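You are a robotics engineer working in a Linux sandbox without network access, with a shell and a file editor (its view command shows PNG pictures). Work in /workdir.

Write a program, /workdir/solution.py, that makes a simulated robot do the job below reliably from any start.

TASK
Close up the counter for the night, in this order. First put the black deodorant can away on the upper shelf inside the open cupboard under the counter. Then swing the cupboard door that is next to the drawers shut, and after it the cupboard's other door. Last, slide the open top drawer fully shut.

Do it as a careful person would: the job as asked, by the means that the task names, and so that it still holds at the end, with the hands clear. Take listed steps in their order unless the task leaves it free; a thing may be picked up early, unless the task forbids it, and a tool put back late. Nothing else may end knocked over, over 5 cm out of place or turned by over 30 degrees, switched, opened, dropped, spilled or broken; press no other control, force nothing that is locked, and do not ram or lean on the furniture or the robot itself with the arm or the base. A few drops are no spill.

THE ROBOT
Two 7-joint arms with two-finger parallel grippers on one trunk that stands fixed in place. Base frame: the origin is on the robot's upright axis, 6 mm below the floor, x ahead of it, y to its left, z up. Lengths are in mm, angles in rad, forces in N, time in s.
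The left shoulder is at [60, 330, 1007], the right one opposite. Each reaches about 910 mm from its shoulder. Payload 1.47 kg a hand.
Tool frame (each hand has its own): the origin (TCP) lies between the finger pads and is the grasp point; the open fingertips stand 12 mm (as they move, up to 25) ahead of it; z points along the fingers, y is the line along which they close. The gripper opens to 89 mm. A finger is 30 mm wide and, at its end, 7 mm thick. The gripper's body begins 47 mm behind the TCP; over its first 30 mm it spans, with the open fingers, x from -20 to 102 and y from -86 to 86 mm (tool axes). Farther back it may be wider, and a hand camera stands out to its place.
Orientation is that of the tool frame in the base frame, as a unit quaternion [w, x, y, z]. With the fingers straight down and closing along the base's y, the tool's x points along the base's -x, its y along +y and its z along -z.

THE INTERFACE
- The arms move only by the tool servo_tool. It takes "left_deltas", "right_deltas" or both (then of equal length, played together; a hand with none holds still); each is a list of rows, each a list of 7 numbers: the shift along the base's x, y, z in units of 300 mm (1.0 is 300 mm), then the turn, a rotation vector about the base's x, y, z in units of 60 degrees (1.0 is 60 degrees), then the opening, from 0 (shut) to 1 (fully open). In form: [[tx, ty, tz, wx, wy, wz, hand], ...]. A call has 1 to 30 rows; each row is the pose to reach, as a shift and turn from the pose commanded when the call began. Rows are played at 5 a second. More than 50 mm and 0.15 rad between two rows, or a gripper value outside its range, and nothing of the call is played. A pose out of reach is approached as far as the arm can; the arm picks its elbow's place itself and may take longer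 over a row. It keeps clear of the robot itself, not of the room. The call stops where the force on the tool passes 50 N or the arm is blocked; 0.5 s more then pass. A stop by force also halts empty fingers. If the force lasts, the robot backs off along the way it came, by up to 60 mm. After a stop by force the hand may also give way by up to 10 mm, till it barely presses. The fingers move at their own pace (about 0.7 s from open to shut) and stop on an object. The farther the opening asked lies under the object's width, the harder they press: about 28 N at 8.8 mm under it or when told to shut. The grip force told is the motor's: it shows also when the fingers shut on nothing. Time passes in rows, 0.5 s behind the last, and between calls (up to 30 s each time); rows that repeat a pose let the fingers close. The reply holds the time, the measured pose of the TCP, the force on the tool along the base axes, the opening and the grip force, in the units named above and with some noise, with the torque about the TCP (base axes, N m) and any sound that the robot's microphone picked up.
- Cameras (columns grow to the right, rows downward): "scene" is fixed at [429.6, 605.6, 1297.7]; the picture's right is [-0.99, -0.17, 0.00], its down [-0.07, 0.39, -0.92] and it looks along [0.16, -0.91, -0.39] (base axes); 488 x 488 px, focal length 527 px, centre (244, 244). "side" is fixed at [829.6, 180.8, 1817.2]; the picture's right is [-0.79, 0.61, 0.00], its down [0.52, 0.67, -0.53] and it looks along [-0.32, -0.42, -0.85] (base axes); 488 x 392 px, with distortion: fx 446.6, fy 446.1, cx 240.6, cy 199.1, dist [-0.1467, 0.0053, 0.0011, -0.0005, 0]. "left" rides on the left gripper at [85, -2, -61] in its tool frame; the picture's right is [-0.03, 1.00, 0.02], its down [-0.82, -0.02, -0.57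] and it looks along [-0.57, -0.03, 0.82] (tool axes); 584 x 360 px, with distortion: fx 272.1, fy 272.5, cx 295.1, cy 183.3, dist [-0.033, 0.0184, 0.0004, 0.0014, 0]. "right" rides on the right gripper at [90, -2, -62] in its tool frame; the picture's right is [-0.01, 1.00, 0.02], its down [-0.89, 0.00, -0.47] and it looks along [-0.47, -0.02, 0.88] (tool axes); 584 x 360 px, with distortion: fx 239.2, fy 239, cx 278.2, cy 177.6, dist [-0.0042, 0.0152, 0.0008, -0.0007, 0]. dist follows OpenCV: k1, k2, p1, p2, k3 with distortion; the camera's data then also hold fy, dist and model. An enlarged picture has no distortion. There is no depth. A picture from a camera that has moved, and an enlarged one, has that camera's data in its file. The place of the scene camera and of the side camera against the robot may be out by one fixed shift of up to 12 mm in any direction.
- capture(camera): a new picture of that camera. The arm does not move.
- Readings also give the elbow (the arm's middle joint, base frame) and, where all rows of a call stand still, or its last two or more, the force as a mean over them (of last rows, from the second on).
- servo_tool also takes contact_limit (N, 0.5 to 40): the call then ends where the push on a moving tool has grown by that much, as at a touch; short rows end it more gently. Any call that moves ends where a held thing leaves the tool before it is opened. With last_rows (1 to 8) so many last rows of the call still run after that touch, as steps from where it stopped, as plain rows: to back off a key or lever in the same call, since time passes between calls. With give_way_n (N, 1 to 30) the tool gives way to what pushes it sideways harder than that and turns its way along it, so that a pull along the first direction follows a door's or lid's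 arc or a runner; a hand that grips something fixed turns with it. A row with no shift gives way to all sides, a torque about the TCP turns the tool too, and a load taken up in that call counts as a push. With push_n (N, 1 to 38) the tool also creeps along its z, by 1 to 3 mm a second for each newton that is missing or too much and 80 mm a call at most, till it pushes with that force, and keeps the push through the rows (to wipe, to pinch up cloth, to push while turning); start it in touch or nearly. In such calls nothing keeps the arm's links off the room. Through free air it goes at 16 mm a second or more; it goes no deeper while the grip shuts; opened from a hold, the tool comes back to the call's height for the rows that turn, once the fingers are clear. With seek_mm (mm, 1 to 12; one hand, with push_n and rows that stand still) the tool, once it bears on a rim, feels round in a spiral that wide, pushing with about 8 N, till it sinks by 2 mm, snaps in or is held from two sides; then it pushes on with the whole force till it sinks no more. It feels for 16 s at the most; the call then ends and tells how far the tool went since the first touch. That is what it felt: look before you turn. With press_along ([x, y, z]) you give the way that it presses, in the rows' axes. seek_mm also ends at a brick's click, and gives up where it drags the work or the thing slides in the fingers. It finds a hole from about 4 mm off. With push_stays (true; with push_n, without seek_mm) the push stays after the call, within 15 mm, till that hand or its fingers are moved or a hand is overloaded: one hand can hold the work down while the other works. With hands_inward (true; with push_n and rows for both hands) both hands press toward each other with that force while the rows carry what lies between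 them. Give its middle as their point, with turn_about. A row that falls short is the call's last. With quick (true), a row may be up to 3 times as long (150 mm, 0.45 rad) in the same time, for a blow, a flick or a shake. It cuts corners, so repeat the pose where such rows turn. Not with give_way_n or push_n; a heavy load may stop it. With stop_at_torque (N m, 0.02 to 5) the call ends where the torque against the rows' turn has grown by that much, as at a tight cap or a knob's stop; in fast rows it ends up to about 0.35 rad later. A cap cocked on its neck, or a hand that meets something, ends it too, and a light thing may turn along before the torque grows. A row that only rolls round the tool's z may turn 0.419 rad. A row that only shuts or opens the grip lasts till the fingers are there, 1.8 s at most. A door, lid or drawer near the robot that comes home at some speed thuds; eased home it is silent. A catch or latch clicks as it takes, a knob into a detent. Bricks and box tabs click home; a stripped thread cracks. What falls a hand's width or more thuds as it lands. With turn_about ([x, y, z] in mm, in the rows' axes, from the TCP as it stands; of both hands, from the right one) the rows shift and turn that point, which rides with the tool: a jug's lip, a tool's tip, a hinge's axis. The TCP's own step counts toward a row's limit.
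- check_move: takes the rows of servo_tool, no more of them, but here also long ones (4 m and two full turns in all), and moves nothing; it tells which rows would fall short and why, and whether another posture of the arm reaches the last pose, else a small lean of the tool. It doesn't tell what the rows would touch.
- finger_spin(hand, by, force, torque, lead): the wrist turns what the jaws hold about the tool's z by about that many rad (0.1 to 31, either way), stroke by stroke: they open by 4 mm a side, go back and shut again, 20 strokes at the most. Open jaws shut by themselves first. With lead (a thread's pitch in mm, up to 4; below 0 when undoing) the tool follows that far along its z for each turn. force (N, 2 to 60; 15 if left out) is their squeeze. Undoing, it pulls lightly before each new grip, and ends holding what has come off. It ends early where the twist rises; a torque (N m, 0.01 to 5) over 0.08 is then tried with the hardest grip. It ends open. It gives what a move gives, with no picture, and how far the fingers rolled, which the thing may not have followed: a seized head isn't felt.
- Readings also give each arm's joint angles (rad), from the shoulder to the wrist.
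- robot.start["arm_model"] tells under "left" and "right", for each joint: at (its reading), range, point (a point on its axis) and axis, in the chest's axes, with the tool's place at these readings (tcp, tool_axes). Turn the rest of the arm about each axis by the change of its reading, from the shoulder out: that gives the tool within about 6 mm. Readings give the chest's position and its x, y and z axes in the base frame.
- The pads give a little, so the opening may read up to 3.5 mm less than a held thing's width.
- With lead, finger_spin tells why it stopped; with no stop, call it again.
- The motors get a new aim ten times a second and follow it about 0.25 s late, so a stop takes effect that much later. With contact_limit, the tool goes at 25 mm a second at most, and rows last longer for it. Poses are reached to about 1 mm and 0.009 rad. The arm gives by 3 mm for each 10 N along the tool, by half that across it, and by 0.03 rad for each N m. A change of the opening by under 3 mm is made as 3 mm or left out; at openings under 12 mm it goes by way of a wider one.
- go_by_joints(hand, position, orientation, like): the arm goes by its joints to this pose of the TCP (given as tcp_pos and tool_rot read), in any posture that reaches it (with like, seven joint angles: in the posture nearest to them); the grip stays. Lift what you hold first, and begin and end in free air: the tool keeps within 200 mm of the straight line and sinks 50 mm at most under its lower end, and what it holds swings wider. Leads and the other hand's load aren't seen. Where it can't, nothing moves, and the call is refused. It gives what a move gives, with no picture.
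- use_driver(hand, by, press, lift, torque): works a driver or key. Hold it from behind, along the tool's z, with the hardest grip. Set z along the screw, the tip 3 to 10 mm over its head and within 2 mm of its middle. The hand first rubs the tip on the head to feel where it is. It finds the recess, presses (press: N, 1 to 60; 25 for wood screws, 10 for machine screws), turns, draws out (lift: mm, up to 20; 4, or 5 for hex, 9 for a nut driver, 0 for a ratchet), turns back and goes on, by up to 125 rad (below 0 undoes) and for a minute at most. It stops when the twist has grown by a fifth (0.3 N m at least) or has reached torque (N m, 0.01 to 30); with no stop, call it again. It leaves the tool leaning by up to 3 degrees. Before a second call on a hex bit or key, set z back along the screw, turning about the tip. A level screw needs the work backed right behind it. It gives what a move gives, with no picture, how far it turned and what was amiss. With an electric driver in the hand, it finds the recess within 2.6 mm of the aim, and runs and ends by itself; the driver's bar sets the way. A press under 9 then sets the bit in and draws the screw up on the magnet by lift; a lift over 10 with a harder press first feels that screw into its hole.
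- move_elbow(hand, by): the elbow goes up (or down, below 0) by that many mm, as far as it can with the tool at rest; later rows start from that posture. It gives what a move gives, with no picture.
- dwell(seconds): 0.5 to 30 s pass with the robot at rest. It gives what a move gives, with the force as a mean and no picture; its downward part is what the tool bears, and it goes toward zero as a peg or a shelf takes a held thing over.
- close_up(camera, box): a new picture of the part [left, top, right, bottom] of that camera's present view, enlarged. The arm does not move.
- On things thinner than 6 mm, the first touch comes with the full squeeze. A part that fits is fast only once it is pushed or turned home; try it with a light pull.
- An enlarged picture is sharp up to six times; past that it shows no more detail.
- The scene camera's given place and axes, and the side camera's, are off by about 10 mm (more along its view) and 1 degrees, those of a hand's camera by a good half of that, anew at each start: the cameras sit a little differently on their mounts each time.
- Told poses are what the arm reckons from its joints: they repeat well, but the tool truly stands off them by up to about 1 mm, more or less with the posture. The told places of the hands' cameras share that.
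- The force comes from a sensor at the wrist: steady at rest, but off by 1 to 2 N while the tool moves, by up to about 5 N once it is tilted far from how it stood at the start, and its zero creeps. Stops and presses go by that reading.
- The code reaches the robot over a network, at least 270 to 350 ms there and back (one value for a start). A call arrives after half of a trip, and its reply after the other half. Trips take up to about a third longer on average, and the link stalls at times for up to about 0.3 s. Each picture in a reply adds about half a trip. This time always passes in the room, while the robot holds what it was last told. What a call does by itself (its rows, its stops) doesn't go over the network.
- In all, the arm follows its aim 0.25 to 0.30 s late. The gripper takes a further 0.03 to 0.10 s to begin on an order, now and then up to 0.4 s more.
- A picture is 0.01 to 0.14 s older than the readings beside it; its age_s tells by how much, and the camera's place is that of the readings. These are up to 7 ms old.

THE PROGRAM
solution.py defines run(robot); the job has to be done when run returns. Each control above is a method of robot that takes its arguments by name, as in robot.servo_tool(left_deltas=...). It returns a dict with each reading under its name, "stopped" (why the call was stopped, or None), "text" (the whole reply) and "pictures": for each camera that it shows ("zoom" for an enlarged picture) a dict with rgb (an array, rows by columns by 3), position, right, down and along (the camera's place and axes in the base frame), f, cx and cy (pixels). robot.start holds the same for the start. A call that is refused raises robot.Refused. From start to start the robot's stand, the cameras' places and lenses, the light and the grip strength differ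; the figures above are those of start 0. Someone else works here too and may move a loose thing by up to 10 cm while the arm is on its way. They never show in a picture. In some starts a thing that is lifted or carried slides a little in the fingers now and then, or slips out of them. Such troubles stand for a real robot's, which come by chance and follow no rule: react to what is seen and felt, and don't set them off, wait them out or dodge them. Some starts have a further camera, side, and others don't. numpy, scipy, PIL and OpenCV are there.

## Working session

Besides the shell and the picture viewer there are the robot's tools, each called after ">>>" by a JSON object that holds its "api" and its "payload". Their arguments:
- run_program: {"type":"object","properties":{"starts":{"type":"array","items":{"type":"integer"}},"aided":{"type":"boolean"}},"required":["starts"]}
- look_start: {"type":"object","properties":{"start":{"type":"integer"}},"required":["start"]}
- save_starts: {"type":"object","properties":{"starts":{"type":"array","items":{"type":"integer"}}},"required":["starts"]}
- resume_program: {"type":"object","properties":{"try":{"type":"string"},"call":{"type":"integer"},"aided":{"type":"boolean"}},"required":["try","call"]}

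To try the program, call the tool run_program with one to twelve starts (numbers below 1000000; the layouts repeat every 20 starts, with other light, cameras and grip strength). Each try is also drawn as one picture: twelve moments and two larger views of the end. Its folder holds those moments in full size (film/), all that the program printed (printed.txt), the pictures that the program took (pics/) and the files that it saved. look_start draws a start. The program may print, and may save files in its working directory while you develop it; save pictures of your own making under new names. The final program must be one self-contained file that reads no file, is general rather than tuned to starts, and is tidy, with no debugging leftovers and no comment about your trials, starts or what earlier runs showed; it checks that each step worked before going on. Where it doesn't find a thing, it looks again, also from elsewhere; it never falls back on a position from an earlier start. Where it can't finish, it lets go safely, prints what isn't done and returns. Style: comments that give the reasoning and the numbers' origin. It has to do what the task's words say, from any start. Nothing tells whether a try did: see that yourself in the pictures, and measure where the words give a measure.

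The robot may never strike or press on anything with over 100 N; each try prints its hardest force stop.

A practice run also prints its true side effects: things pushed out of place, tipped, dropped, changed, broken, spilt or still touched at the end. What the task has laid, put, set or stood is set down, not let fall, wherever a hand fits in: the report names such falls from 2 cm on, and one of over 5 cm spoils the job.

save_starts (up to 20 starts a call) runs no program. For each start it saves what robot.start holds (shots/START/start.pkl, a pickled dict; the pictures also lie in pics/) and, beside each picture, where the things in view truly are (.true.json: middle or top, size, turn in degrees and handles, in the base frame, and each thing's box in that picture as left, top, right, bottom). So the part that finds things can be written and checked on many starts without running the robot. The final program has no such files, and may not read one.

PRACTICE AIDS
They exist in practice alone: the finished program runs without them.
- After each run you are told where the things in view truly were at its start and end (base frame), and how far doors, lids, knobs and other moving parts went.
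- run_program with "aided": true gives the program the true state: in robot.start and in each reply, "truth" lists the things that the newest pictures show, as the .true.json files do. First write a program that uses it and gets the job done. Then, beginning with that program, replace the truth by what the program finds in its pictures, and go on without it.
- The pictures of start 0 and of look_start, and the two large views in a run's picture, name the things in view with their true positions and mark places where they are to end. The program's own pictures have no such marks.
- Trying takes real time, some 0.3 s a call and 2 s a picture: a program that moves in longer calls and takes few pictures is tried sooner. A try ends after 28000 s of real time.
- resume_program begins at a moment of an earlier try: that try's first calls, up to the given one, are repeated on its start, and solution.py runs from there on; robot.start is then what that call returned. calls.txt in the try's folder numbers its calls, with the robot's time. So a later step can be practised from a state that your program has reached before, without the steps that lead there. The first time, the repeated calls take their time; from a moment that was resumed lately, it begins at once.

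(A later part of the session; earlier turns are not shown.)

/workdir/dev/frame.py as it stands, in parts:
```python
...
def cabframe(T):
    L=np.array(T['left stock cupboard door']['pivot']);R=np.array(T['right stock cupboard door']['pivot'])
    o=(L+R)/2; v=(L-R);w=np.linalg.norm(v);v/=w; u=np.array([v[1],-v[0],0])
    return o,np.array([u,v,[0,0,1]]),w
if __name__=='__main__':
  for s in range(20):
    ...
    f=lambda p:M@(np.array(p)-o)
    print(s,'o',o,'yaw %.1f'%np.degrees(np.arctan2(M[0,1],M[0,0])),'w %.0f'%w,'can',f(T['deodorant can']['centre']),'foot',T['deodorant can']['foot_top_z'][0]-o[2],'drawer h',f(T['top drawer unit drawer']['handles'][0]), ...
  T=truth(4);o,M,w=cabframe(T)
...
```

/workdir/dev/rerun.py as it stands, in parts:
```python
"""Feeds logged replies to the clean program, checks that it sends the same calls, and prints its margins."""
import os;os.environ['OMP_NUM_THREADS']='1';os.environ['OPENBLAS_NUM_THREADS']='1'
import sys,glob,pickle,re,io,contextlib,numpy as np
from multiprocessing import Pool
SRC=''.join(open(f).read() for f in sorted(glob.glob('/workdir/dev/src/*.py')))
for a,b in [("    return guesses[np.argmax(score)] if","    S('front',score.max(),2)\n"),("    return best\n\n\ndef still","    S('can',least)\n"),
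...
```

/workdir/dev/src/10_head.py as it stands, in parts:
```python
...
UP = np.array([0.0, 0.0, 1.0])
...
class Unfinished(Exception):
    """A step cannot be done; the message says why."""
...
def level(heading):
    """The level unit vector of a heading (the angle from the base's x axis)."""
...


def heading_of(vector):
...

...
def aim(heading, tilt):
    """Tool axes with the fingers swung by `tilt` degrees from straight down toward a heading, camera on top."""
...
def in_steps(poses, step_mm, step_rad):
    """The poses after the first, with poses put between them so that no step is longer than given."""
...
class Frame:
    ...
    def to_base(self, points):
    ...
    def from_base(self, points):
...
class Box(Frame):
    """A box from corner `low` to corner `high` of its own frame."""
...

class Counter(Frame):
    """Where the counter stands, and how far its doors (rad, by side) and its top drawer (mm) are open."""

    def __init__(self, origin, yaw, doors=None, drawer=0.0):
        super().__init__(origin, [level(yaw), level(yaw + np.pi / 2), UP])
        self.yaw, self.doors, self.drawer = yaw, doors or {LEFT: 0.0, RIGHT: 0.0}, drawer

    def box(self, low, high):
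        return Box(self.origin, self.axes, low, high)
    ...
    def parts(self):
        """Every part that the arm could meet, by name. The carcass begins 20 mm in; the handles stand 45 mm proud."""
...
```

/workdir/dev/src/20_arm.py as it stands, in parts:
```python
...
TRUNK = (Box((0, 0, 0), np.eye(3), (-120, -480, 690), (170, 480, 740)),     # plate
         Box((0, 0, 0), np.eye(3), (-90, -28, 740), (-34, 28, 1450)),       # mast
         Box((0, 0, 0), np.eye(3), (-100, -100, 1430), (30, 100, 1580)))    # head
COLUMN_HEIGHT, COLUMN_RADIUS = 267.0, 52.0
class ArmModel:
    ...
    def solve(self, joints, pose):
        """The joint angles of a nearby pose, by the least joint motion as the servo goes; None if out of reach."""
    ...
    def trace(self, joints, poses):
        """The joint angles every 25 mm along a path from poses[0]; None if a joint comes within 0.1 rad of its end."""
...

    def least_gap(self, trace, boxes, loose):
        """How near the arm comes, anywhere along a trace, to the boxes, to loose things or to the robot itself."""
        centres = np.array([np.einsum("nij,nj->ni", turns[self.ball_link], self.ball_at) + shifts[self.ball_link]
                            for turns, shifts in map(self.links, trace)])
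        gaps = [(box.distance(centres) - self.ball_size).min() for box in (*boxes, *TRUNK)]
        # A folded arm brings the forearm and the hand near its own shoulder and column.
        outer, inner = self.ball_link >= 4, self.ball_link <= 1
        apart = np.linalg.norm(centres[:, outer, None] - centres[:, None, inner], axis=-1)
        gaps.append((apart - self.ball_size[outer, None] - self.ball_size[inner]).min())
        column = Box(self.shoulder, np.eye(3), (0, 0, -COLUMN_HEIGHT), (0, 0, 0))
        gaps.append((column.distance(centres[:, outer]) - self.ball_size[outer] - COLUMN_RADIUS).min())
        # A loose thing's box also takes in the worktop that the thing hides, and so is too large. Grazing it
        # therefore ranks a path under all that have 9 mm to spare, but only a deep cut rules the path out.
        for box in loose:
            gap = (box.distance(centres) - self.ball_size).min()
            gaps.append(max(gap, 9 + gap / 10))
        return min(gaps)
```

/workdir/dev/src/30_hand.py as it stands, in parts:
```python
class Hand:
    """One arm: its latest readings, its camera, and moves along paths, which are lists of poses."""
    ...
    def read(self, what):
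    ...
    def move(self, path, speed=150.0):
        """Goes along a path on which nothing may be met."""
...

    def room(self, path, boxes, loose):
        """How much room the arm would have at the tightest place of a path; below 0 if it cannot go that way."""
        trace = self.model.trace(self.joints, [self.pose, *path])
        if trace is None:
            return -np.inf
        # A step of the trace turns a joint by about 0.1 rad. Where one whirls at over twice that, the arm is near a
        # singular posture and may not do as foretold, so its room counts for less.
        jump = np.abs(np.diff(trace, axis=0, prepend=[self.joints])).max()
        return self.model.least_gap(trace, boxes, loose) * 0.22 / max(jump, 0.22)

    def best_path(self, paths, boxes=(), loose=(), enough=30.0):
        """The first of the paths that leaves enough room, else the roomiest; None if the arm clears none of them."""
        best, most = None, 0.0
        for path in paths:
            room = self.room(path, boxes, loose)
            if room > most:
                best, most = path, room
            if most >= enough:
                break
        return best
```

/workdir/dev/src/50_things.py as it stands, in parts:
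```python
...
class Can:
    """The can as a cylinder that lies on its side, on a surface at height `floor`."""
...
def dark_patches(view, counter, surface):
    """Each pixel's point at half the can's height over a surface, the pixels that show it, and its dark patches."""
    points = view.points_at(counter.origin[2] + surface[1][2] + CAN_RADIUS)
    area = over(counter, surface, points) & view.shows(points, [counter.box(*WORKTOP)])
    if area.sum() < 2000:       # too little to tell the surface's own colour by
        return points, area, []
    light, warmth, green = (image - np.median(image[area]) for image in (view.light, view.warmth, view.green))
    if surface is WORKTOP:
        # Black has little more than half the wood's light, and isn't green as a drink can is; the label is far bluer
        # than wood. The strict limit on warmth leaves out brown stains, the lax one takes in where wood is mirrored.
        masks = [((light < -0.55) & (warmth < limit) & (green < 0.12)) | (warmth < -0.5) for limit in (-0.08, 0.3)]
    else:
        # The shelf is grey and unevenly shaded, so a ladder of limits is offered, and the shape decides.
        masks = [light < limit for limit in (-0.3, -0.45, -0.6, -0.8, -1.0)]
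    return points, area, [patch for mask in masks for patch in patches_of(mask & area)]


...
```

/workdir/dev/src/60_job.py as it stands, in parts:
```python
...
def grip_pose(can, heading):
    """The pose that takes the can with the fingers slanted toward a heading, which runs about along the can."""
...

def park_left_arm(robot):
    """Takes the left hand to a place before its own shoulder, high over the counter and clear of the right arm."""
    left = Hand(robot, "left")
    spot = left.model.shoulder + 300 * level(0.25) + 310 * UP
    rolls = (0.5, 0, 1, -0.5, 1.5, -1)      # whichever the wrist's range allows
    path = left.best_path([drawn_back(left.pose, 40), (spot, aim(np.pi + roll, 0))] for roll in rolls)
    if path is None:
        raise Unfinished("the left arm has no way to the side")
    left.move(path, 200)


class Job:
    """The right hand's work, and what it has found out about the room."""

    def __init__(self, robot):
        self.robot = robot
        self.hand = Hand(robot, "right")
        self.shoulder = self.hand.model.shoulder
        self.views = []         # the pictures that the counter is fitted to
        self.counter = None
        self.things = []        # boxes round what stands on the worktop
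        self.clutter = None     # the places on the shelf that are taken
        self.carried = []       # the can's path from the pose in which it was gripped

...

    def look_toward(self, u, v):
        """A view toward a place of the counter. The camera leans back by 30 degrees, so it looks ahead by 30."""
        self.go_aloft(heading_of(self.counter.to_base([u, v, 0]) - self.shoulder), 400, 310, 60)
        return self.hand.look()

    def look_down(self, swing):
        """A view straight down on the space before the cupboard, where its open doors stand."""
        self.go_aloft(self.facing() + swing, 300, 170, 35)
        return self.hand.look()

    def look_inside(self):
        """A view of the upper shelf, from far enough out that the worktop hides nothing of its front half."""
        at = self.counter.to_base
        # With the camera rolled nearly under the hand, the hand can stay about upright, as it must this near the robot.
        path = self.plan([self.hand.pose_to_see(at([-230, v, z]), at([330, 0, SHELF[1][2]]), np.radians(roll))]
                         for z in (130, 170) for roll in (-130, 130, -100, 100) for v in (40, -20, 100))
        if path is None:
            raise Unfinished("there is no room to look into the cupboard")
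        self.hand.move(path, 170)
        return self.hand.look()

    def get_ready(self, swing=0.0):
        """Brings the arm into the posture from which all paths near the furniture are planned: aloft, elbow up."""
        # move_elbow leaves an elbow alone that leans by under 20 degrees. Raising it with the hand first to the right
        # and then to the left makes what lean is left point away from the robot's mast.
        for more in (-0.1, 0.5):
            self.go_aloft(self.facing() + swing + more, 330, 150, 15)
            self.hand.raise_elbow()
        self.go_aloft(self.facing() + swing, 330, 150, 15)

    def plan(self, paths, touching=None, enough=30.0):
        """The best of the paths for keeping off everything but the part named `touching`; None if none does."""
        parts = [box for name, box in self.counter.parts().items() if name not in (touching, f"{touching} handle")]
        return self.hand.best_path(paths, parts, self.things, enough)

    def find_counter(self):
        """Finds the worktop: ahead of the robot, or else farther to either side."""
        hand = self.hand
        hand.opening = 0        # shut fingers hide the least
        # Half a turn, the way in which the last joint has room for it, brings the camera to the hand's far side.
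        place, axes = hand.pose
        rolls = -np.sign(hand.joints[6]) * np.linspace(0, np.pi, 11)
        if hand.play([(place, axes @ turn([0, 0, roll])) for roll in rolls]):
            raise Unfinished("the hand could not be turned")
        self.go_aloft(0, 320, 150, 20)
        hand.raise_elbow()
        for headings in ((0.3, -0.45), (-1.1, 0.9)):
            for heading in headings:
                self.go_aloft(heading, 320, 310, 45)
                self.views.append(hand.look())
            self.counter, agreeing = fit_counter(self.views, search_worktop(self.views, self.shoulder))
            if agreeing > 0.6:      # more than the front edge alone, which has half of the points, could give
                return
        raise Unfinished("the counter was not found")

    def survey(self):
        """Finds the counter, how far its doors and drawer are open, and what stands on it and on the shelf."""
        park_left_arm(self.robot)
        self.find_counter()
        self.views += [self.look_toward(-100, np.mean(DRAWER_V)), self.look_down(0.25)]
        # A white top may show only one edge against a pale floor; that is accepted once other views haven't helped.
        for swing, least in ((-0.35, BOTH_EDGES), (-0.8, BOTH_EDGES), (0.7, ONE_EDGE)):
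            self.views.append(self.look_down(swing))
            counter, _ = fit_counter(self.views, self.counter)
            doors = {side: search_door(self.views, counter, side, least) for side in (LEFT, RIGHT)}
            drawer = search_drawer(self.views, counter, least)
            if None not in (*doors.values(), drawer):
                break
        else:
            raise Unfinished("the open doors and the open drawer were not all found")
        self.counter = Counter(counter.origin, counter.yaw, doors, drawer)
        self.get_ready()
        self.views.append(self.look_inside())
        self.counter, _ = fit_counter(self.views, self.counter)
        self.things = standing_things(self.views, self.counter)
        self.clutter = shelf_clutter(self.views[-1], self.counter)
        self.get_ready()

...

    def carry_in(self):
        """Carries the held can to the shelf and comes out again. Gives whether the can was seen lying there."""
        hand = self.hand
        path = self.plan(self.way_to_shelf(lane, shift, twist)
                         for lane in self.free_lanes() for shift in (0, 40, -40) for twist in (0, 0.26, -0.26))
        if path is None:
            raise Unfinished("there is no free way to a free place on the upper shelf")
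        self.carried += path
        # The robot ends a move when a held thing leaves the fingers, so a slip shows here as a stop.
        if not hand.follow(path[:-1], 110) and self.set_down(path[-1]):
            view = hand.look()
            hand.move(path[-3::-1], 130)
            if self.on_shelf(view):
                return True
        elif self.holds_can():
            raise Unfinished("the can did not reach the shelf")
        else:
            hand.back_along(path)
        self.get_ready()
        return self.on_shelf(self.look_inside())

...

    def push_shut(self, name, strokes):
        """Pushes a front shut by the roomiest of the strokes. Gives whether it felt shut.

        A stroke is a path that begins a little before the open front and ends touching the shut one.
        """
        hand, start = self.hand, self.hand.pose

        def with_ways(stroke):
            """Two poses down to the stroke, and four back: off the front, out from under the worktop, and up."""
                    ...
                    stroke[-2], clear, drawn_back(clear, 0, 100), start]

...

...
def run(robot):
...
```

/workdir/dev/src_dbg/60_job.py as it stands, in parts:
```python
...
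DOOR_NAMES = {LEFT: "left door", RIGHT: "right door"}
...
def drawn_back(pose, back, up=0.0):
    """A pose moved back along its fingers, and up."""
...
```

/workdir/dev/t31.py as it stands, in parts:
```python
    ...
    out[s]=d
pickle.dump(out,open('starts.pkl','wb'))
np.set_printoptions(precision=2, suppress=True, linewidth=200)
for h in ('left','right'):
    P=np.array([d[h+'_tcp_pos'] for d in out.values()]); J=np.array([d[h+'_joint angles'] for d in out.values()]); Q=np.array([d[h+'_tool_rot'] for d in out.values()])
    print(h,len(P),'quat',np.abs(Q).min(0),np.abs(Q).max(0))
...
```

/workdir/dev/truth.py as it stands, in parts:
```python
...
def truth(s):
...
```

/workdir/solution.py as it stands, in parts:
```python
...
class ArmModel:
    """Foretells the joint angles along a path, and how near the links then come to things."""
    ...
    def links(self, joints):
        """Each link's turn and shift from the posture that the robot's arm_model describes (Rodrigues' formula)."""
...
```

```bash
cd /workdir/dev; cat t25.py | head -50; python - <<'EOF'
import pickle,glob,numpy as np,sys
sys.path.insert(0,'/workdir')
import solution as S
np.set_printoptions(precision=2, suppress=True, linewidth=220)
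def lean(m,j):
    T,s=m.links(j); P=np.einsum('nij,nj->ni',T,m.points)+s
    a=P[5]-P[0]; a/=np.linalg.norm(a); e=P[3]-P[0]; e-=a*(e@a); u=S.UP-a*a[2]; u/=np.linalg.norm(u)
    return np.degrees(np.arctan2(np.cross(u,e)@a,u@e))
for f in sorted(glob.glob('/workdir/runs/015*/log.pkl')):
    L=pickle.load(open(f,'rb')); m=S.ArmModel(L[0][2],'right'); o=[]; prev=L[0][2]
    for n,k,r in L[1:]:
        if n=='move_elbow': o.append('%d>%d'%(lean(m,np.array(prev['right_joint angles'])),lean(m,np.array(r['right_joint angles']))))
        if 'right_joint angles' in r: prev=r
    print(f.split('/')[-2], np.array(L[0][2]['right_joint angles'])[[0,2,6]], '%d'%lean(m,np.array(L[0][2]['right_joint angles'])),' '.join(o[:7]))
EOF
```

```text
from replay import *
import sys
for s in sys.argv[1:]:
    f=glob.glob(f'/workdir/runs/{s}/log.pkl')[0];L=pickle.load(open(f,'rb'));D=pickle.load(open(f.replace('log','dbg'),'rb'))
    c=[d[2] for i,d in D if d[0]=='fit'][-1];print(s,round(c['drawer'],1));c=Counter(c['origin'],c['yaw'])
    e=[i for i,d in D if d[0]=='door'][-1]
    for i,(n,k,r) in enumerate(L):
        if i>e+5 and n=='servo_tool' and (r['stopped'] or 'contact_limit' in k):
            print('  ',i,k.get('contact_limit'),c.from_base(np.array(r['right_tcp_pos'])).round(),r['right_ft_force'],np.round(r['right_joint angles'],2),np.round(r['right_elbow']),(r['stopped'] or '')[:110])
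        if i>e:
            for j,d in D:
                if j==i: print('  ',i,str(d).replace('np.float64',''))
015_start100 [-0.95  0.42  2.63] -24 -11>-11 0>0 -15>-15 0>0 -16>-16 0>0 -16>-16
015_start101 [ 1.21 -0.46 -2.37] 35 16>16 13>13 -1>-1 12>12 -2>-2 12>12 -2>-2
015_start102 [ 1.24 -0.49 -2.41] 24 28>18 12>12 -2>-2 10>10 -4>-4 10>10 -5>-5
015_start103 [-1.08  0.39  2.43] -13 -24>-14 -5>-5 -20>-8 4>4 -10>-10 3>3 -11>-11
015_start92 [ 1.42 -0.78 -2.5 ] 61 29>20 18>0 -14>-14 -1>-1 -17>-17 -2>-2 -17>-17
015_start93 [ 1.15 -0.38 -2.41] 46 5>5 6>6 -7>-7 5>5 -8>-8 6>6 -9>-9
015_start94 [-0.98  0.46  2.62] -20 -17>-17 -12>-12 -28>-19 -5>-5 -19>-7 7>7 -8>-8
015_start95 [ 1.05 -0.36 -2.45] 13 22>8 3>3 -10>-10 3>3 -12>-12 2>2 -13>-12
015_start96 [-0.95  0.5   2.67] -18 -17>-17 -13>-13 -29>-23 -7>-7 -24>-15 0>0 -15>-15
015_start97 [ 1.2  -0.43 -2.37] 41 12>12 10>11 -5>-5 9>9 -5>-5 8>8 -5>-5
015_start98 [ 1.34 -0.72 -2.45] 62 24>14 14>14 0>0 14>14 -1>0 13>13 -1>-1
015_start99 [ 1.15 -0.41 -2.4 ] 41 8>8 7>6 -7>-7 5>5 -8>-8 6>6 -9>-9
```

```bash
cd /workdir/dev; python - <<'EOF'
p='src/60_job.py'; s=open(p).read()
old=s[s.index("    rolls = (0.5, 0, 1, -0.5, 1.5, -1)"):s.index("    if path is None:\n        raise Unfinished(\"the left arm")]
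new='''    rises = (40, 0)                         # straight up at first, unless the arm is too far stretched out for it
    rolls = (0.5, 0, 1, -0.5, 1.5, -1)      # whichever the wrist's range allows
    path = left.best_path([drawn_back(left.pose, rise), (spot, aim(np.pi + roll, 0))]
                          for rise in rises for roll in rolls)
'''
open(p,'w').write(s.replace(old,new))
EOF
cat > dry.py <<'EOF'
"""Kinematic dry run of the whole job from saved starts, with perception stubbed by the truth."""
import os;os.environ['OMP_NUM_THREADS']='1';os.environ['OPENBLAS_NUM_THREADS']='1'
import sys,glob,pickle,io,contextlib,inspect,types,numpy as np
from multiprocessing import Pool
S=types.ModuleType('S');exec(''.join(open(f).read() for f in sorted(glob.glob('/workdir/dev/src/*.py'))),S.__dict__)
from frame import cabframe
np.set_printoptions(precision=2,suppress=True,linewidth=200)
ST=pickle.load(open('starts.pkl','rb'))
LAY={}
for s,d in ST.items():
    for n,t in d['things'].items(): LAY.setdefault(s%20,{}).setdefault(n,t)
W=types.SimpleNamespace()
def pts(m,j):
    T,s=m.links(j);return T,s,np.einsum('nij,nj->ni',T,m.points)+s
def lean(m,j):
    P=pts(m,j)[2];a=P[5]-P[0];a/=np.linalg.norm(a);e=P[3]-P[0];e-=a*(e@a);u=S.UP-a*a[2];u/=np.linalg.norm(u)
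    return np.degrees(np.arctan2(np.cross(u,e)@a,u@e))
def balls(m,j):
    T,s=m.links(j);return np.einsum('nij,nj->ni',T[m.ball_link],m.ball_at)+s[m.ball_link]
def put(h,pose,j):
    h.readings=dict(h.readings);n=h.name
    h.readings[n+'_tcp_pos']=pose[0];h.readings[n+'_tool_rot']=np.roll(S.Rotation.from_matrix(pose[1]).as_quat(),1);h.readings[n+'_joint angles']=j
    W.j[n]=(h.model,j)
def note(k,v): W.log[k]=min(W.log.get(k,1e9),v)
def play(h,poses,**o):
    st=[f.function for f in inspect.stack(0)];m=h.model
    who=[f for f in st if f in('park_left_arm','find_counter','get_ready','look_toward','look_down','look_inside','pick_up','carry_in','push_shut')][0]
    j=h.joints;tr=[j]
    for p in S.in_steps([h.pose,*poses],25,.1):
        j=m.solve(j,p)
        if j is None: raise S.Unfinished('OUT OF REACH in '+who)
        tr.append(j)
    tr=np.array(tr)
    note('lim '+who,min((tr-m.range[:,0]).min(),(m.range[:,1]-tr).min()))
    note('jump '+who,-np.abs(np.diff(tr,axis=0)).max())
    if 'contact_limit' not in o:
        boxes=[b for n,b in W.c.parts().items() if not(who=='push_shut' and n.startswith(W.touch))]
        note('gap '+who,m.least_gap(tr,boxes+W.things,()))
    om,oj=W.j['left' if h.name=='right' else 'right'];ob=balls(om,oj)
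    note('arms '+who,min((np.linalg.norm(balls(m,q)[:,None]-ob,axis=-1)-m.ball_size[:,None]-om.ball_size).min() for q in tr[::2]))
    put(h,poses[-1],j)
def raise_elbow(h):
    m,j,pose=h.model,h.joints,h.pose;l=lean(m,j)
    if abs(l)<20: return
    goal=min(abs(l)-W.rng.uniform(6,16),W.rng.uniform(10,23))
    for _ in range(200):
        if abs(lean(m,j))<goal: break
        T,s,P=pts(m,j);A=np.einsum('nij,nj->ni',T,m.axes);n=np.linalg.svd(np.hstack([np.cross(A,pose[0]-P)/300,A]).T)[2][-1]*.04
        j=m.solve(min((j+n,j-n),key=lambda q:abs(lean(m,q))),pose)
    put(h,pose,j)
S.Hand.play=play;S.Hand.raise_elbow=raise_elbow;S.Hand.look=lambda h:None
S.search_worktop=lambda *a:W.c;S.fit_counter=lambda *a:(W.c,1)
S.search_door=lambda v,c,side,l:None if S.DOOR_NAMES[side] in W.shut else W.c.doors[side]
S.search_drawer=lambda v,c,l:None if 'drawer' in W.shut else W.c.drawer
S.standing_things=lambda *a:W.things;S.shelf_clutter=lambda *a:W.clutter
S.find_can=lambda *a:W.can;S.Job.on_shelf=lambda *a:True;S.Job.holds_can=lambda s:True
def grip(s,can):
    g=S.grip_pose(can,S.heading_of(s.hand.pose[1][:,2]));s.hand.move([S.drawn_back(g,50,18),S.drawn_back(g,0,18),g]);return True
def set_down(s,rest): s.hand.move([rest,S.drawn_back(rest,55)]);return True
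def press(s,home): s.hand.move([home]);return True
_ps=S.Job.push_shut
def ps(s,name,strokes):
    W.touch=name;r=_ps(s,name,strokes);W.shut.add(name)
    if name=='drawer': W.c.drawer=0.
    else: W.c.doors[1 if name[0]=='l' else -1]=0.
    return r
S.Job.grip=grip;S.Job.set_down=set_down;S.Job.press_home=press;S.Job.push_shut=ps;S.Job.let_go=lambda s:None
def one(s):
    d=ST[s];T={**LAY[s%20],**d['things']};W.rng=np.random.default_rng(s);o,M,_=cabframe(T);c=T['deodorant can']
    yaw=np.arctan2(M[0,1],M[0,0]);top=c['foot_top_z'][0]+1
    # put the frame's origin so that the model's drawer front meets the true one
    dr=T['top drawer unit drawer'];c0=S.Counter([*o[:2],top],yaw)
    W.c=S.Counter(c0.to_base([DU,0,0]),yaw,{1:np.radians(abs(T['left stock cupboard door']['now'])),-1:np.radians(abs(T['right stock cupboard door']['now']))},dr['now'])
    a=W.rng.uniform(0,2*np.pi);sh=SHIFT*np.sqrt(W.rng.uniform())*S.level(a)
    if W.c.from_base(np.array(c['centre'])+sh)[0]<40: sh*=0
    W.can=S.Can(*(np.array(c['centre'])+sh)[:2],np.radians(c['yaw']-90),123,23.3,top)
    W.things=[S.Box(T[n]['centre'],np.eye(3),-np.array(z)/2,np.array(z)/2) for n,z in(('measuring jug',(120,120,145)),('orange juice bottle',(80,80,250)),('drink can',(66,66,120))) if n in T]
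    W.clutter=W.c.from_base(np.array([T[n]['centre'] for n in T if n=='shampoo bottle']).reshape(-1,3))[:,:2]
    W.log={};W.shut=set();W.j={h:(S.ArmModel(d,h),np.array(d[h+'_joint angles'])) for h in('left','right')}
    r=types.SimpleNamespace(start=d,Refused=KeyboardInterrupt);out=io.StringIO()
    with contextlib.redirect_stdout(out): S.run(r)
    return s,out.getvalue()[:70],W.log
DU=float(os.environ.get('DU',0));SHIFT=float(os.environ.get('SHIFT',0))
if __name__=='__main__':
    ss=[int(x) for x in sys.argv[1:]] or sorted(ST)
    with Pool(os.cpu_count() and min(4,os.cpu_count())) as p: R=p.map(one,ss,1)
    pickle.dump(R,open('dry.pkl','wb'))
    for s,o,_ in R:
        if not o.startswith('Done'): print(s,o)
    print(sum(o.startswith('Done') for _,o,_ in R),'of',len(R))
    for k in sorted({k for *_,l in R for k in l}):
        v=sorted((round(float(l[k]),2),s) for s,_,l in R if k in l);print(k.ljust(22),v[:4],'median',v[len(v)//2][0])
EOF
nproc; python - <<'EOF'
import sys; sys.path.insert(0,'/workdir/dev')
from dry import *
T=ST[117]['things'];o,M,w=cabframe(T);print(w, M@(np.array(T['left stock cupboard door']['centre'])-o), M@(np.array(T['top drawer unit drawer']['handles'][0])-o), T['top drawer unit drawer']['now'],T['left stock cupboard door']['now'])
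EOF
time python dry.py 117 32 34 0
```

```text
2
595.363754355268 [-149.37  288.94    2.  ] [-217.87  499.88  288.  ] 179.0 90.0
4 of 4
arms carry_in          [(407.51, 34), (408.29, 32), (422.93, 0), (426.81, 117)] median 422.93
arms find_counter      [(325.4, 32), (329.91, 34), (409.19, 0), (413.9, 117)] median 409.19
arms get_ready         [(196.66, 117), (205.56, 32), (242.86, 34), (396.93, 0)] median 242.86
arms look_down         [(223.33, 32), (227.46, 117), (259.49, 34), (396.93, 0)] median 259.49
arms look_inside       [(461.15, 32), (464.9, 117), (468.93, 34), (469.86, 0)] median 468.93
arms look_toward       [(181.17, 32), (187.39, 117), (209.01, 34), (412.8, 0)] median 209.01
arms park_left_arm     [(174.68, 0), (202.31, 117), (265.93, 32), (312.9, 34)] median 265.93
arms pick_up           [(443.91, 32), (444.1, 117), (445.46, 34), (465.88, 0)] median 445.46
arms push_shut         [(17.12, 117), (29.55, 32), (110.89, 34), (316.06, 0)] median 110.89
gap carry_in           [(31.0, 32), (32.05, 117), (36.06, 0), (42.65, 34)] median 36.06
gap find_counter       [(54.92, 34), (85.17, 32), (111.71, 0), (161.41, 117)] median 111.71
gap get_ready          [(43.98, 32), (46.07, 117), (69.48, 34), (84.1, 0)] median 69.48
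gap look_down          [(48.0, 32), (65.01, 34), (76.48, 117), (84.1, 0)] median 76.48
gap look_inside        [(78.36, 34), (84.57, 117), (84.91, 0), (90.89, 32)] median 84.91
gap look_toward        [(47.71, 32), (49.03, 117), (63.33, 34), (111.71, 0)] median 63.33
gap park_left_arm      [(64.42, 0), (109.24, 34), (109.24, 117), (109.27, 32)] median 109.24
gap pick_up            [(54.05, 0), (54.06, 32), (54.06, 34), (54.06, 117)] median 54.06
gap push_shut          [(14.44, 0), (14.44, 32), (20.3, 34), (20.3, 117)] median 20.3
jump carry_in          [(-0.22, 34), (-0.17, 32), (-0.16, 0), (-0.15, 117)] median -0.16
jump find_counter      [(-0.08, 34), (-0.08, 117), (-0.07, 0), (-0.07, 32)] median -0.07
jump get_ready         [(-0.08, 0), (-0.08, 32), (-0.08, 34), (-0.08, 117)] median -0.08
jump look_down         [(-0.06, 0), (-0.06, 32), (-0.06, 34), (-0.06, 117)] median -0.06
jump look_inside       [(-0.07, 34), (-0.06, 0), (-0.06, 32), (-0.06, 117)] median -0.06
jump look_toward       [(-0.08, 0), (-0.08, 32), (-0.08, 34), (-0.08, 117)] median -0.08
jump park_left_arm     [(-0.15, 0), (-0.09, 117), (-0.06, 32), (-0.06, 34)] median -0.06
jump pick_up           [(-0.15, 34), (-0.14, 32), (-0.08, 0), (-0.08, 117)] median -0.08
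jump push_shut         [(-0.25, 32), (-0.25, 34), (-0.25, 117), (-0.23, 0)] median -0.25
lim carry_in           [(0.38, 32), (0.38, 34), (0.42, 117), (0.48, 0)] median 0.42
lim find_counter       [(0.44, 32), (0.5, 34), (0.56, 0), (0.68, 117)] median 0.56
lim get_ready          [(0.27, 34), (0.31, 0), (0.31, 117), (0.35, 32)] median 0.31
lim look_down          [(0.71, 0), (0.71, 32), (0.71, 34), (0.71, 117)] median 0.71
lim look_inside        [(0.27, 34), (0.31, 0), (0.31, 117), (0.35, 32)] median 0.31
lim look_toward        [(0.9, 117), (0.91, 32), (0.92, 0), (0.92, 34)] median 0.92
lim park_left_arm      [(0.21, 32), (0.21, 34), (0.22, 117), (0.33, 0)] median 0.22
lim pick_up            [(0.83, 32), (0.85, 34), (0.87, 117), (0.93, 0)] median 0.87
lim push_shut          [(0.22, 0), (0.28, 32), (0.28, 34), (0.28, 117)] median 0.28
real	0m2.488s
user	0m3.822s
sys	0m0.133s
```

```bash
cd /workdir/dev; time python dry.py
```

```text
241 of 241
arms carry_in          [(294.21, 212), (315.62, 352), (319.37, 355), (321.51, 295)] median 429.06
arms find_counter      [(296.9, 16), (306.28, 219), (315.29, 296), (317.27, 372)] median 412.05
arms get_ready         [(90.63, 212), (90.71, 352), (110.9, 219), (113.55, 296)] median 251.68
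arms look_down         [(123.47, 212), (123.49, 352), (136.84, 296), (137.12, 16)] median 281.63
arms look_inside       [(351.28, 212), (357.6, 352), (369.34, 296), (369.98, 16)] median 479.09
arms look_toward       [(97.51, 212), (97.6, 352), (103.72, 219), (107.46, 16)] median 234.54
arms park_left_arm     [(74.55, 31), (90.0, 202), (90.86, 375), (91.16, 314)] median 177.14
arms pick_up           [(328.99, 212), (334.88, 352), (337.11, 215), (337.23, 235)] median 446.65
arms push_shut         [(-75.16, 212), (-74.68, 352), (-33.32, 219), (-21.45, 372)] median 117.11
gap carry_in           [(30.04, 284), (30.05, 8), (30.05, 228), (30.05, 248)] median 32.12
gap find_counter       [(47.86, 266), (54.92, 34), (56.0, 363), (57.35, 385)] median 152.28
gap get_ready          [(17.68, 295), (18.17, 282), (18.46, 2), (18.76, 255)] median 55.57
gap look_down          [(40.9, 204), (47.04, 284), (48.0, 32), (49.82, 397)] median 79.73
gap look_inside        [(62.16, 313), (63.01, 292), (63.22, 13), (63.95, 353)] median 86.45
gap look_toward        [(40.44, 277), (40.92, 387), (41.1, 272), (41.4, 312)] median 56.52
gap park_left_arm      [(53.63, 344), (53.9, 348), (54.27, 208), (55.22, 200)] median 87.6
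gap pick_up            [(54.05, 0), (54.05, 2), (54.05, 9), (54.05, 10)] median 54.06
gap push_shut          [(14.44, 0), (14.44, 10), (14.44, 11), (14.44, 12)] median 20.3
jump carry_in          [(-0.26, 308), (-0.25, 28), (-0.25, 208), (-0.25, 332)] median -0.16
jump find_counter      [(-0.11, 293), (-0.11, 331), (-0.11, 347), (-0.11, 363)] median -0.07
jump get_ready         [(-0.08, 0), (-0.08, 1), (-0.08, 2), (-0.08, 3)] median -0.08
jump look_down         [(-0.06, 0), (-0.06, 1), (-0.06, 2), (-0.06, 3)] median -0.06
jump look_inside       [(-0.08, 14), (-0.08, 278), (-0.08, 292), (-0.08, 337)] median -0.07
jump look_toward       [(-0.08, 0), (-0.08, 1), (-0.08, 2), (-0.08, 3)] median -0.08
jump park_left_arm     [(-0.17, 237), (-0.17, 311), (-0.17, 340), (-0.16, 320)] median -0.1
jump pick_up           [(-0.21, 208), (-0.2, 308), (-0.19, 28), (-0.18, 368)] median -0.09
jump push_shut         [(-0.41, 272), (-0.4, 312), (-0.34, 393), (-0.33, 293)] median -0.26
lim carry_in           [(0.32, 208), (0.32, 368), (0.33, 8), (0.33, 28)] median 0.42
lim find_counter       [(0.39, 318), (0.39, 366), (0.39, 371), (0.39, 392)] median 0.62
lim get_ready          [(0.17, 313), (0.18, 13), (0.18, 292), (0.18, 353)] median 0.32
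lim look_down          [(0.71, 0), (0.71, 1), (0.71, 2), (0.71, 3)] median 0.71
lim look_inside        [(0.17, 313), (0.18, 13), (0.18, 292), (0.18, 353)] median 0.32
lim look_toward        [(0.9, 2), (0.9, 9), (0.9, 10), (0.9, 12)] median 0.91
lim park_left_arm      [(0.11, 211), (0.14, 16), (0.14, 296), (0.15, 212)] median 0.32
lim pick_up            [(0.78, 28), (0.78, 208), (0.78, 228), (0.78, 308)] median 0.87
lim push_shut          [(0.1, 16), (0.1, 36), (0.1, 216), (0.1, 256)] median 0.22
real	1m32.478s
user	3m0.107s
sys	0m0.688s
```

```bash
cd /workdir/dev; cat > t32.py <<'EOF'
from dry import *
R=pickle.load(open('dry.pkl','rb'))
print(sorted((round(l['arms push_shut']),s) for s,_,l in R)[:24])
for s in (212,352,219,372,16,117,0,1):
    one(s);m,j=W.j['left'];print(s,np.array(ST[s]['left_tcp_pos']),np.array(ST[s]['left_joint angles']),'->',j,'lean %.0f>%.0f'%(lean(m,np.array(ST[s]['left_joint angles'])),lean(m,j)),'elbow',pts(m,j)[2][3].round())
C=np.array([d['pictures'][c]['position'] for d in ST.values() for c in ('scene','side') if c in d['pictures']])
for h in (.25,.6,.9,1.2):
    spot=np.array([60,330,1007])+300*S.level(h)+400*S.UP;print(h,spot.round(),np.sort(np.linalg.norm(C-spot,axis=1))[:6].round())
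names={}
for d in ST.values():
    for n,t in d['things'].items():
        c=t.get('centre',t.get('top'));names.setdefault(n,[]).append([*c[:2],t.get('foot_top_z',[0,c[2]])[1]])
for n,v in names.items():
    v=np.array(v);print(n,v.min(0),v.max(0))
EOF
python t32.py
```

```text
[(-75, 212), (-75, 352), (-33, 219), (-21, 252), (-21, 372), (-20, 296), (-18, 16), (-7, 369), (2, 249), (6, 349), (10, 9), (13, 237), (17, 117), (17, 209), (17, 341), (18, 272), (20, 329), (23, 211), (23, 269), (23, 289), (27, 277), (29, 297), (30, 32), (31, 210)]
212 [ 425.4  493.5 1220.4] [-1.75 -0.33  1.01  1.43  0.29  1.88  2.46] -> [-1.77 -0.48  0.78  1.15  0.45  2.3   2.91] lean 28>56 elbow [ 116.  237. 1284.]
352 [ 425.8  493.5 1218.3] [-1.75 -0.33  1.    1.44  0.29  1.87  2.46] -> [-1.77 -0.48  0.78  1.15  0.45  2.3   2.91] lean 28>56 elbow [ 116.  238. 1284.]
219 [ 415.5  514.9 1212.3] [-1.35 -0.21  0.72  1.48  0.14  1.81  2.54] -> [-1.33 -0.33  0.67  1.17  0.25  2.22  2.61] lean 14>32 elbow [  78.  268. 1297.]
372 [ 425.7  493.8 1191.3] [-1.06 -0.21  0.53  1.58  0.11  1.75  2.62] -> [-1.04 -0.27  0.52  1.18  0.17  2.2   2.71] lean 10>21 elbow [  65.  286. 1301.]
16 [ 429.   485.8 1205.6] [-1.71 -0.37  0.98  1.5   0.31  1.84  2.46] -> [-1.75 -0.47  0.78  1.15  0.44  2.29  2.91] lean 30>55 elbow [ 114.  238. 1285.]
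117 [ 460.5   37.2 1232.9] [ 0.46  0.32  0.26  0.84 -0.09  2.   -2.46] -> [ 0.04 -0.23 -0.2   1.18 -0.06  2.18 -2.83] lean -7>-7 elbow [  45.  341. 1304.]
0 [ 319.8  -21.6 1225.9] [ 0.81  0.01  0.12  1.26 -0.    1.87 -2.2 ] -> [ 0.47 -0.26 -0.48  1.18 -0.15  2.19 -2.73] lean -0>-19 elbow [  43.  366. 1302.]
1 [ 318.    35.1 1142.8] [ 0.74 -0.26  0.09  1.81  0.02  1.59 -2.31] -> [ 0.47 -0.26 -0.48  1.18 -0.15  2.19 -2.73] lean 2>-19 elbow [  43.  366. 1302.]
0.25 [ 351.  404. 1407.] [175. 224. 242. 303. 316. 331.]
0.6 [ 308.  499. 1407.] [171. 175. 195. 287. 306. 324.]
0.9 [ 246.  565. 1407.] [191. 217. 235. 287. 290. 314.]
1.2 [ 169.  610. 1407.] [246. 258. 260. 273. 283. 306.]
deodorant can [ 575. -693.  939.] [718. -17. 958.]
top stock cupboard shelf [ 623. -859.  512.] [ 850. -168.  527.]
left stock cupboard door [ 337. -355.  502.] [584. 184. 520.]
right stock cupboard door [  94. -806.  502.] [ 430. -398.  520.]
top drawer unit drawer [ 505. -311.  772.] [878. 381. 790.]
measuring jug [ 400. -954. 1036.] [ 776. -247. 1054.]
deodorant cap [ 613. -723.  940.] [767. -14. 958.]
lid [ 622.  110. 1128.] [ 759.  412. 1146.]
orange juice bottle [ 622.  110. 1124.] [ 759.  412. 1142.]
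drink can [ 572.  225. 1005.] [ 712.  453. 1025.]
```

```bash
cd /workdir/dev; cp -r src src_v17; python - <<'EOF'
p='src/10_head.py'; s=open(p).read()
a='class Counter(Frame):'
s=s.replace(a,'''class Balls:
    """A body made up of balls."""

    def __init__(self, centres, radii):
        self.centres, self.radii = centres, radii

    def distance(self, points):
        """How far points lie outside the body; below 0 inside it."""
        return (np.linalg.norm(points[..., None, :] - self.centres, axis=-1) - self.radii).min(axis=-1)


'''+a); open(p,'w').write(s)

p='src/20_arm.py'; s=open(p).read()
old=s[s.index("    def least_gap("):s.index("        gaps = [(box.distance(centres)")]
new='''    def centres(self, joints):
        """Where the balls that cover the arm are at these joint angles."""
        turns, shifts = self.links(joints)
        return np.einsum("nij,nj->ni", turns[self.ball_link], self.ball_at) + shifts[self.ball_link]

    def body(self, joints):
        """The arm and its column, as an obstacle for the other arm."""
        column = np.linspace(self.shoulder, self.shoulder - COLUMN_HEIGHT * UP, 8)
        return Balls(np.vstack([self.centres(joints), column]), np.append(self.ball_size, [COLUMN_RADIUS] * 8))

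    def least_gap(self, trace, bodies, loose):
        """How near the arm comes, anywhere along a trace, to the bodies, to loose things or to the robot itself."""
        centres = np.array([self.centres(joints) for joints in trace])
'''
s=s.replace(old,new).replace("gaps = [(box.distance(centres) - self.ball_size).min() for box in (*boxes, *TRUNK)]","gaps = [(body.distance(centres) - self.ball_size).min() for body in (*bodies, *TRUNK)]")
open(p,'w').write(s)

p='src/30_hand.py'; s=open(p).read()
for a,b in [("def room(self, path, boxes, loose)","def room(self, path, bodies, loose)"),("least_gap(trace, boxes, loose)","least_gap(trace, bodies, loose)"),("paths, boxes=(), loose=()","paths, bodies=(), loose=()"),("self.room(path, boxes, loose)","self.room(path, bodies, loose)")]:
    assert s.count(a)==1,a; s=s.replace(a,b)
open(p,'w').write(s)

p='src/60_job.py'; s=open(p).read()
old=s[s.index("def park_left_arm"):s.index("class Job:")]
new='''def park_left_arm(robot):
    """Takes the left hand out to its own side, high over the furniture. Gives the parked arm as an obstacle."""
    left = Hand(robot, "left")
    # Swung round this far, with its elbow up, the arm turns its shoulder's housing away from the open drawer.
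    heading = 1.0
    spot = left.model.shoulder + 300 * level(heading) + 310 * UP
    rises = (40, 0)                         # straight up at first, unless the arm is too far stretched out for it
    rolls = (1, -1, 1.5, -1.5, 0.5, -0.5)   # the way in which the last joint, which begins near an end, has room
    path = left.best_path([drawn_back(left.pose, rise), (spot, aim(heading + np.pi + roll, 0))]
                          for rise in rises for roll in rolls)
    if path is None:
        raise Unfinished("the left arm has no way to the side")
    left.move(path, 200)
    left.raise_elbow()
    return left.model.body(left.joints)


'''
s=s.replace(old,new)
for a,b in [("        park_left_arm(self.robot)\n","        self.left_arm = park_left_arm(self.robot)\n"),
 ("        self.views = []         #","        self.left_arm = None    # where it is parked\n        self.views = []         #"),
 ("best_path(paths, parts, self.things, enough)","best_path(paths, [*parts, self.left_arm], self.things, enough)")]:
    assert s.count(a)==1,a; s=s.replace(a,b)
open(p,'w').write(s)
EOF
python dry.py | grep -vE "^(jump|lim) (look|get_r|find|pick)" ; python - <<'EOF'
import pickle,numpy as np
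ST=pickle.load(open('/workdir/dev/starts.pkl','rb'))
for n in ('top drawer unit drawer','left stock cupboard door','right stock cupboard door'):
    v=sorted((d['things'][n]['now'],s) for s,d in ST.items() if n in d['things']);print(n,v[:2],v[-5:])
EOF
```

```text
241 of 241
arms carry_in          [(315.73, 235), (315.95, 275), (316.0, 15), (317.02, 375)] median 418.6
arms find_counter      [(332.87, 236), (335.56, 225), (339.58, 292), (340.49, 375)] median 397.36
arms get_ready         [(155.82, 15), (155.91, 275), (155.99, 235), (156.55, 2)] median 236.29
arms look_down         [(211.46, 219), (212.53, 212), (213.39, 352), (214.83, 372)] median 262.47
arms look_inside       [(376.94, 235), (378.13, 375), (381.24, 15), (381.5, 275)] median 465.33
arms look_toward       [(186.52, 219), (186.71, 212), (187.5, 352), (189.05, 372)] median 217.36
arms park_left_arm     [(74.55, 31), (90.0, 202), (90.86, 375), (91.16, 314)] median 177.14
arms pick_up           [(384.4, 2), (384.76, 362), (384.97, 342), (385.45, 242)] median 452.62
arms push_shut         [(15.97, 317), (16.7, 7), (17.26, 37), (18.08, 27)] median 96.18
gap carry_in           [(29.48, 328), (29.86, 228), (30.04, 284), (30.05, 8)] median 32.12
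gap find_counter       [(47.86, 266), (54.92, 34), (56.0, 363), (57.35, 385)] median 152.41
gap get_ready          [(16.83, 35), (16.83, 382), (16.91, 262), (17.08, 215)] median 54.99
gap look_down          [(40.9, 204), (42.24, 324), (45.73, 284), (46.96, 4)] median 79.73
gap look_inside        [(61.67, 313), (63.01, 292), (63.36, 293), (64.72, 287)] median 86.95
gap look_toward        [(38.57, 377), (40.92, 387), (41.1, 272), (41.26, 232)] median 56.22
gap park_left_arm      [(53.63, 344), (53.9, 348), (54.27, 208), (55.22, 200)] median 87.6
gap pick_up            [(54.05, 0), (54.05, 2), (54.05, 9), (54.05, 10)] median 54.06
gap push_shut          [(14.44, 4), (14.44, 8), (14.44, 10), (14.44, 11)] median 20.3
jump carry_in          [(-0.26, 308), (-0.25, 208), (-0.25, 332), (-0.22, 34)] median -0.16
jump park_left_arm     [(-0.17, 237), (-0.17, 311), (-0.17, 340), (-0.16, 320)] median -0.1
jump push_shut         [(-0.41, 272), (-0.33, 13), (-0.31, 0), (-0.31, 18)] median -0.26
lim carry_in           [(0.32, 208), (0.32, 368), (0.33, 8), (0.33, 228)] median 0.43
lim park_left_arm      [(0.37, 238), (0.37, 385), (0.4, 252), (0.4, 372)] median 0.68
lim push_shut          [(0.1, 16), (0.1, 36), (0.1, 216), (0.1, 256)] median 0.22
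top drawer unit drawer [(150.0, 0), (150.0, 1)] [(185.1, 306), (185.1, 326), (185.1, 346), (185.1, 366), (185.1, 386)]
left stock cupboard door [(82.2, 8), (82.2, 28)] [(90.0, 395), (90.0, 396), (90.0, 397), (90.0, 398), (90.0, 399)]
right stock cupboard door [(82.0, 19), (82.0, 39)] [(97.5, 307), (97.5, 327), (97.5, 347), (97.5, 367), (97.5, 387)]
```

```bash
cd /workdir/dev; cat > t33.py <<'EOF'
from dry import *
import dry
_bp=S.Hand.best_path
def bp(h,paths,bodies=(),loose=(),enough=30.):
    paths=list(paths);p=_bp(h,paths,bodies,loose,enough)
    if p is not None and h.name=='right':
        i=[k for k,q in enumerate(paths) if q is p][0];tr=h.model.trace(h.joints,[h.pose,*p]);C=np.array([h.model.centres(j) for j in tr]);B=bodies[-1]
        D=np.linalg.norm(C[...,None,:]-B.centres,axis=-1)-B.radii-h.model.ball_size[:,None];k=np.unravel_index(D.argmin(),D.shape)
        W.ch.append((i,round(h.room(p,bodies,loose)),round(D.min()),int(k[1]),int(k[2])))
    return p
S.Hand.best_path=bp
def two(s):
    W.ch=[];one(s);return s,W.ch,W.j['left'][1]
if __name__=='__main__':
    with Pool(2) as p: R=p.map(two,sorted(ST),1)
    from collections import Counter
    for k,n in enumerate('inside hover carry left right drawer'.split()):
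        print(n,'choice',dict(Counter(c[k][0] for _,c,_ in R)),'room',sorted((c[k][1],s) for s,c,_ in R)[:5])
    for s,c,j in sorted(R,key=lambda r:min(x[2] for x in r[1]))[:8]: print(s,c[3],c[5],j)
    J=np.array([j for *_,j in R]);print(J.min(0),J.max(0))
EOF
python t33.py
```

```text
inside choice {0: 241} room [(62, 313), (63, 292), (63, 293), (65, 13), (65, 287)]
hover choice {0: 241} room [(54, 0), (54, 1), (54, 2), (54, 3), (54, 4)]
carry choice {0: 191, 1: 21, 3: 6, 18: 6, 21: 3, 2: 8, 25: 1, 5: 3, 19: 1, 8: 1} room [(30, 4), (30, 5), (30, 6), (30, 8), (30, 25)]
left choice {1: 191, 12: 5, 0: 15, 3: 18, 10: 12} room [(14, 4), (14, 8), (14, 24), (14, 244), (14, 264)]
right choice {3: 54, 0: 48, 2: 24, 1: 54, 4: 21, 13: 18, 10: 20, 6: 1, 7: 1} room [(13, 13), (14, 10), (14, 11), (14, 18), (14, 20)]
drawer choice {0: 194, 1: 35, 3: 12} room [(15, 289), (15, 304), (15, 348), (16, 9), (16, 29)]
317 (1, 19, 177, 18, 7) (0, 16, 16, 18, 7) [-0.3  -0.26 -0.47  1.18 -0.14  2.19 -1.99]
7 (1, 20, 169, 18, 7) (0, 17, 17, 18, 7) [-0.49 -0.24 -0.35  1.18 -0.1   2.19 -2.03]
37 (1, 19, 178, 18, 7) (0, 17, 17, 18, 7) [-0.28 -0.26 -0.48  1.18 -0.15  2.19 -1.98]
27 (1, 20, 171, 18, 7) (0, 18, 18, 18, 7) [-0.46 -0.24 -0.37  1.18 -0.11  2.19 -2.03]
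279 (1, 19, 182, 18, 7) (0, 19, 19, 18, 7) [-0.51 -0.24 -0.34  1.18 -0.1   2.18 -2.04]
289 (1, 20, 132, 18, 7) (0, 15, 19, 18, 7) [-0.51 -0.24 -0.34  1.18 -0.1   2.18 -2.04]
312 (1, 16, 187, 18, 7) (0, 20, 20, 18, 7) [-0.59 -0.23 -0.28  1.18 -0.08  2.18 -2.06]
369 (1, 20, 133, 18, 7) (0, 16, 20, 18, 7) [-0.48 -0.24 -0.36  1.18 -0.1   2.19 -2.03]
[-1.71 -0.28 -0.55  1.18 -0.18  2.18 -2.07] [-0.17 -0.22  0.48  1.18  0.15  2.2   2.12]
```

```bash
cd /workdir/dev; cat > t34.py <<'EOF'
from dry import *
import dry,itertools
_p=S.Hand.play
def pl(h,poses,**o):
    if h.name=='right':
        j=h.joints
        for p in S.in_steps([h.pose,*poses],25,.1): j=h.model.solve(j,p);W.C.append(h.model.centres(j))
    return _p(h,poses,**o)
P=[(h,o,u) for h in(.25,.6,.8,1.,1.2,1.5) for o,u in((240,310),(300,310),(360,310))]
def two(s):
    W.C=[];S.Hand.play=pl
    pk=S.park_left_arm;S.park_left_arm=lambda r:S.Balls(np.zeros((1,3)),np.zeros(1));one(s);S.park_left_arm=pk;S.Hand.play=_p
    C=np.array(W.C)[::2];r=types.SimpleNamespace(start=ST[s]);out=[]
    for h,o,u in P:
        left=S.Hand(r,'left');spot=left.model.shoulder+o*S.level(h)+u*S.UP
        path=left.best_path([S.drawn_back(left.pose,a),(spot,S.aim(h+np.pi+b,0))] for a in(40,0) for b in(1,-1,1.5,-1.5,.5,-.5))
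        if path is None: out.append(-999);continue
        left.move(path);left.raise_elbow();B=left.model.body(left.joints)
        B=S.Balls(np.vstack([B.centres,left.pose[0]+left.pose[1][:,1]*45,left.pose[0]-left.pose[1][:,1]*45]),np.append(B.radii,[25,25]))
        out.append((B.distance(C)-left.model.ball_size).min())
    return out
if __name__=='__main__':
    ss=[212,352,219,252,372,296,16,369,249,349,9,237,117,209,341,272,317,7,37,27,279,312,15,2,22,1]
    with Pool(2) as p: R=np.array(p.map(two,ss,1))
    for q,c in zip(P,R.T): print(q,np.sort(c)[[0,1,2,5,13]].round())
EOF
python t34.py
```

```text
multiprocessing.pool.RemoteTraceback: 
"""
Traceback (most recent call last):
  File "/workdir/dev/t34.py", line 18, in two
    left.move(path);left.raise_elbow();B=left.model.body(left.joints)
    ~~~~~~~~~^^^^^^
  File "<string>", line 422, in move
  File "<string>", line 418, in follow
  File "/workdir/dev/dry.py", line 27, in play
    who=[f for f in st if f in('park_left_arm','find_counter','get_ready','look_toward','look_down','look_inside','pick_up','carry_in','push_shut')][0]
        ~~~~~~~~~~~~~~~~~~~~~~~~~~~~~~~~~~~~~~~~~~~~~~~~~~~~~~~~~~~~~~~~~~~~~~~~~~~~~~~~~~~~~~~~~~~~~~~~~~~~~~~~~~~~~~~~~~~~~~~~~~~~~~~~~~~~~~~~~~~~^^^
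IndexError: list index out of range
"""

The above exception was the direct cause of the following exception:

Traceback (most recent call last):
  File "/workdir/dev/t34.py", line 24, in <module>
    with Pool(2) as p: R=np.array(p.map(two,ss,1))
                                  ~~~~~^^^^^^^^^^
IndexError: list index out of range
```

```bash
cd /workdir/dev; python - <<'EOF'
import pickle,glob,numpy as np,cv2
ims=[]
for f in sorted(glob.glob('/workdir/runs/015*/log.pkl')):
    L=pickle.load(open(f,'rb'))
    caps=[r for n,k,r in L if n=='capture']
    ims.append(cv2.resize(np.array(caps[-2]['pictures']['right']['rgb'])[...,::-1],(389,240),interpolation=cv2.INTER_AREA))
cv2.imwrite('/workdir/dev/left_side.png',np.vstack([np.hstack(ims[i:i+3]) for i in range(0,12,3)]))
EOF
```

```text
(no output)
```

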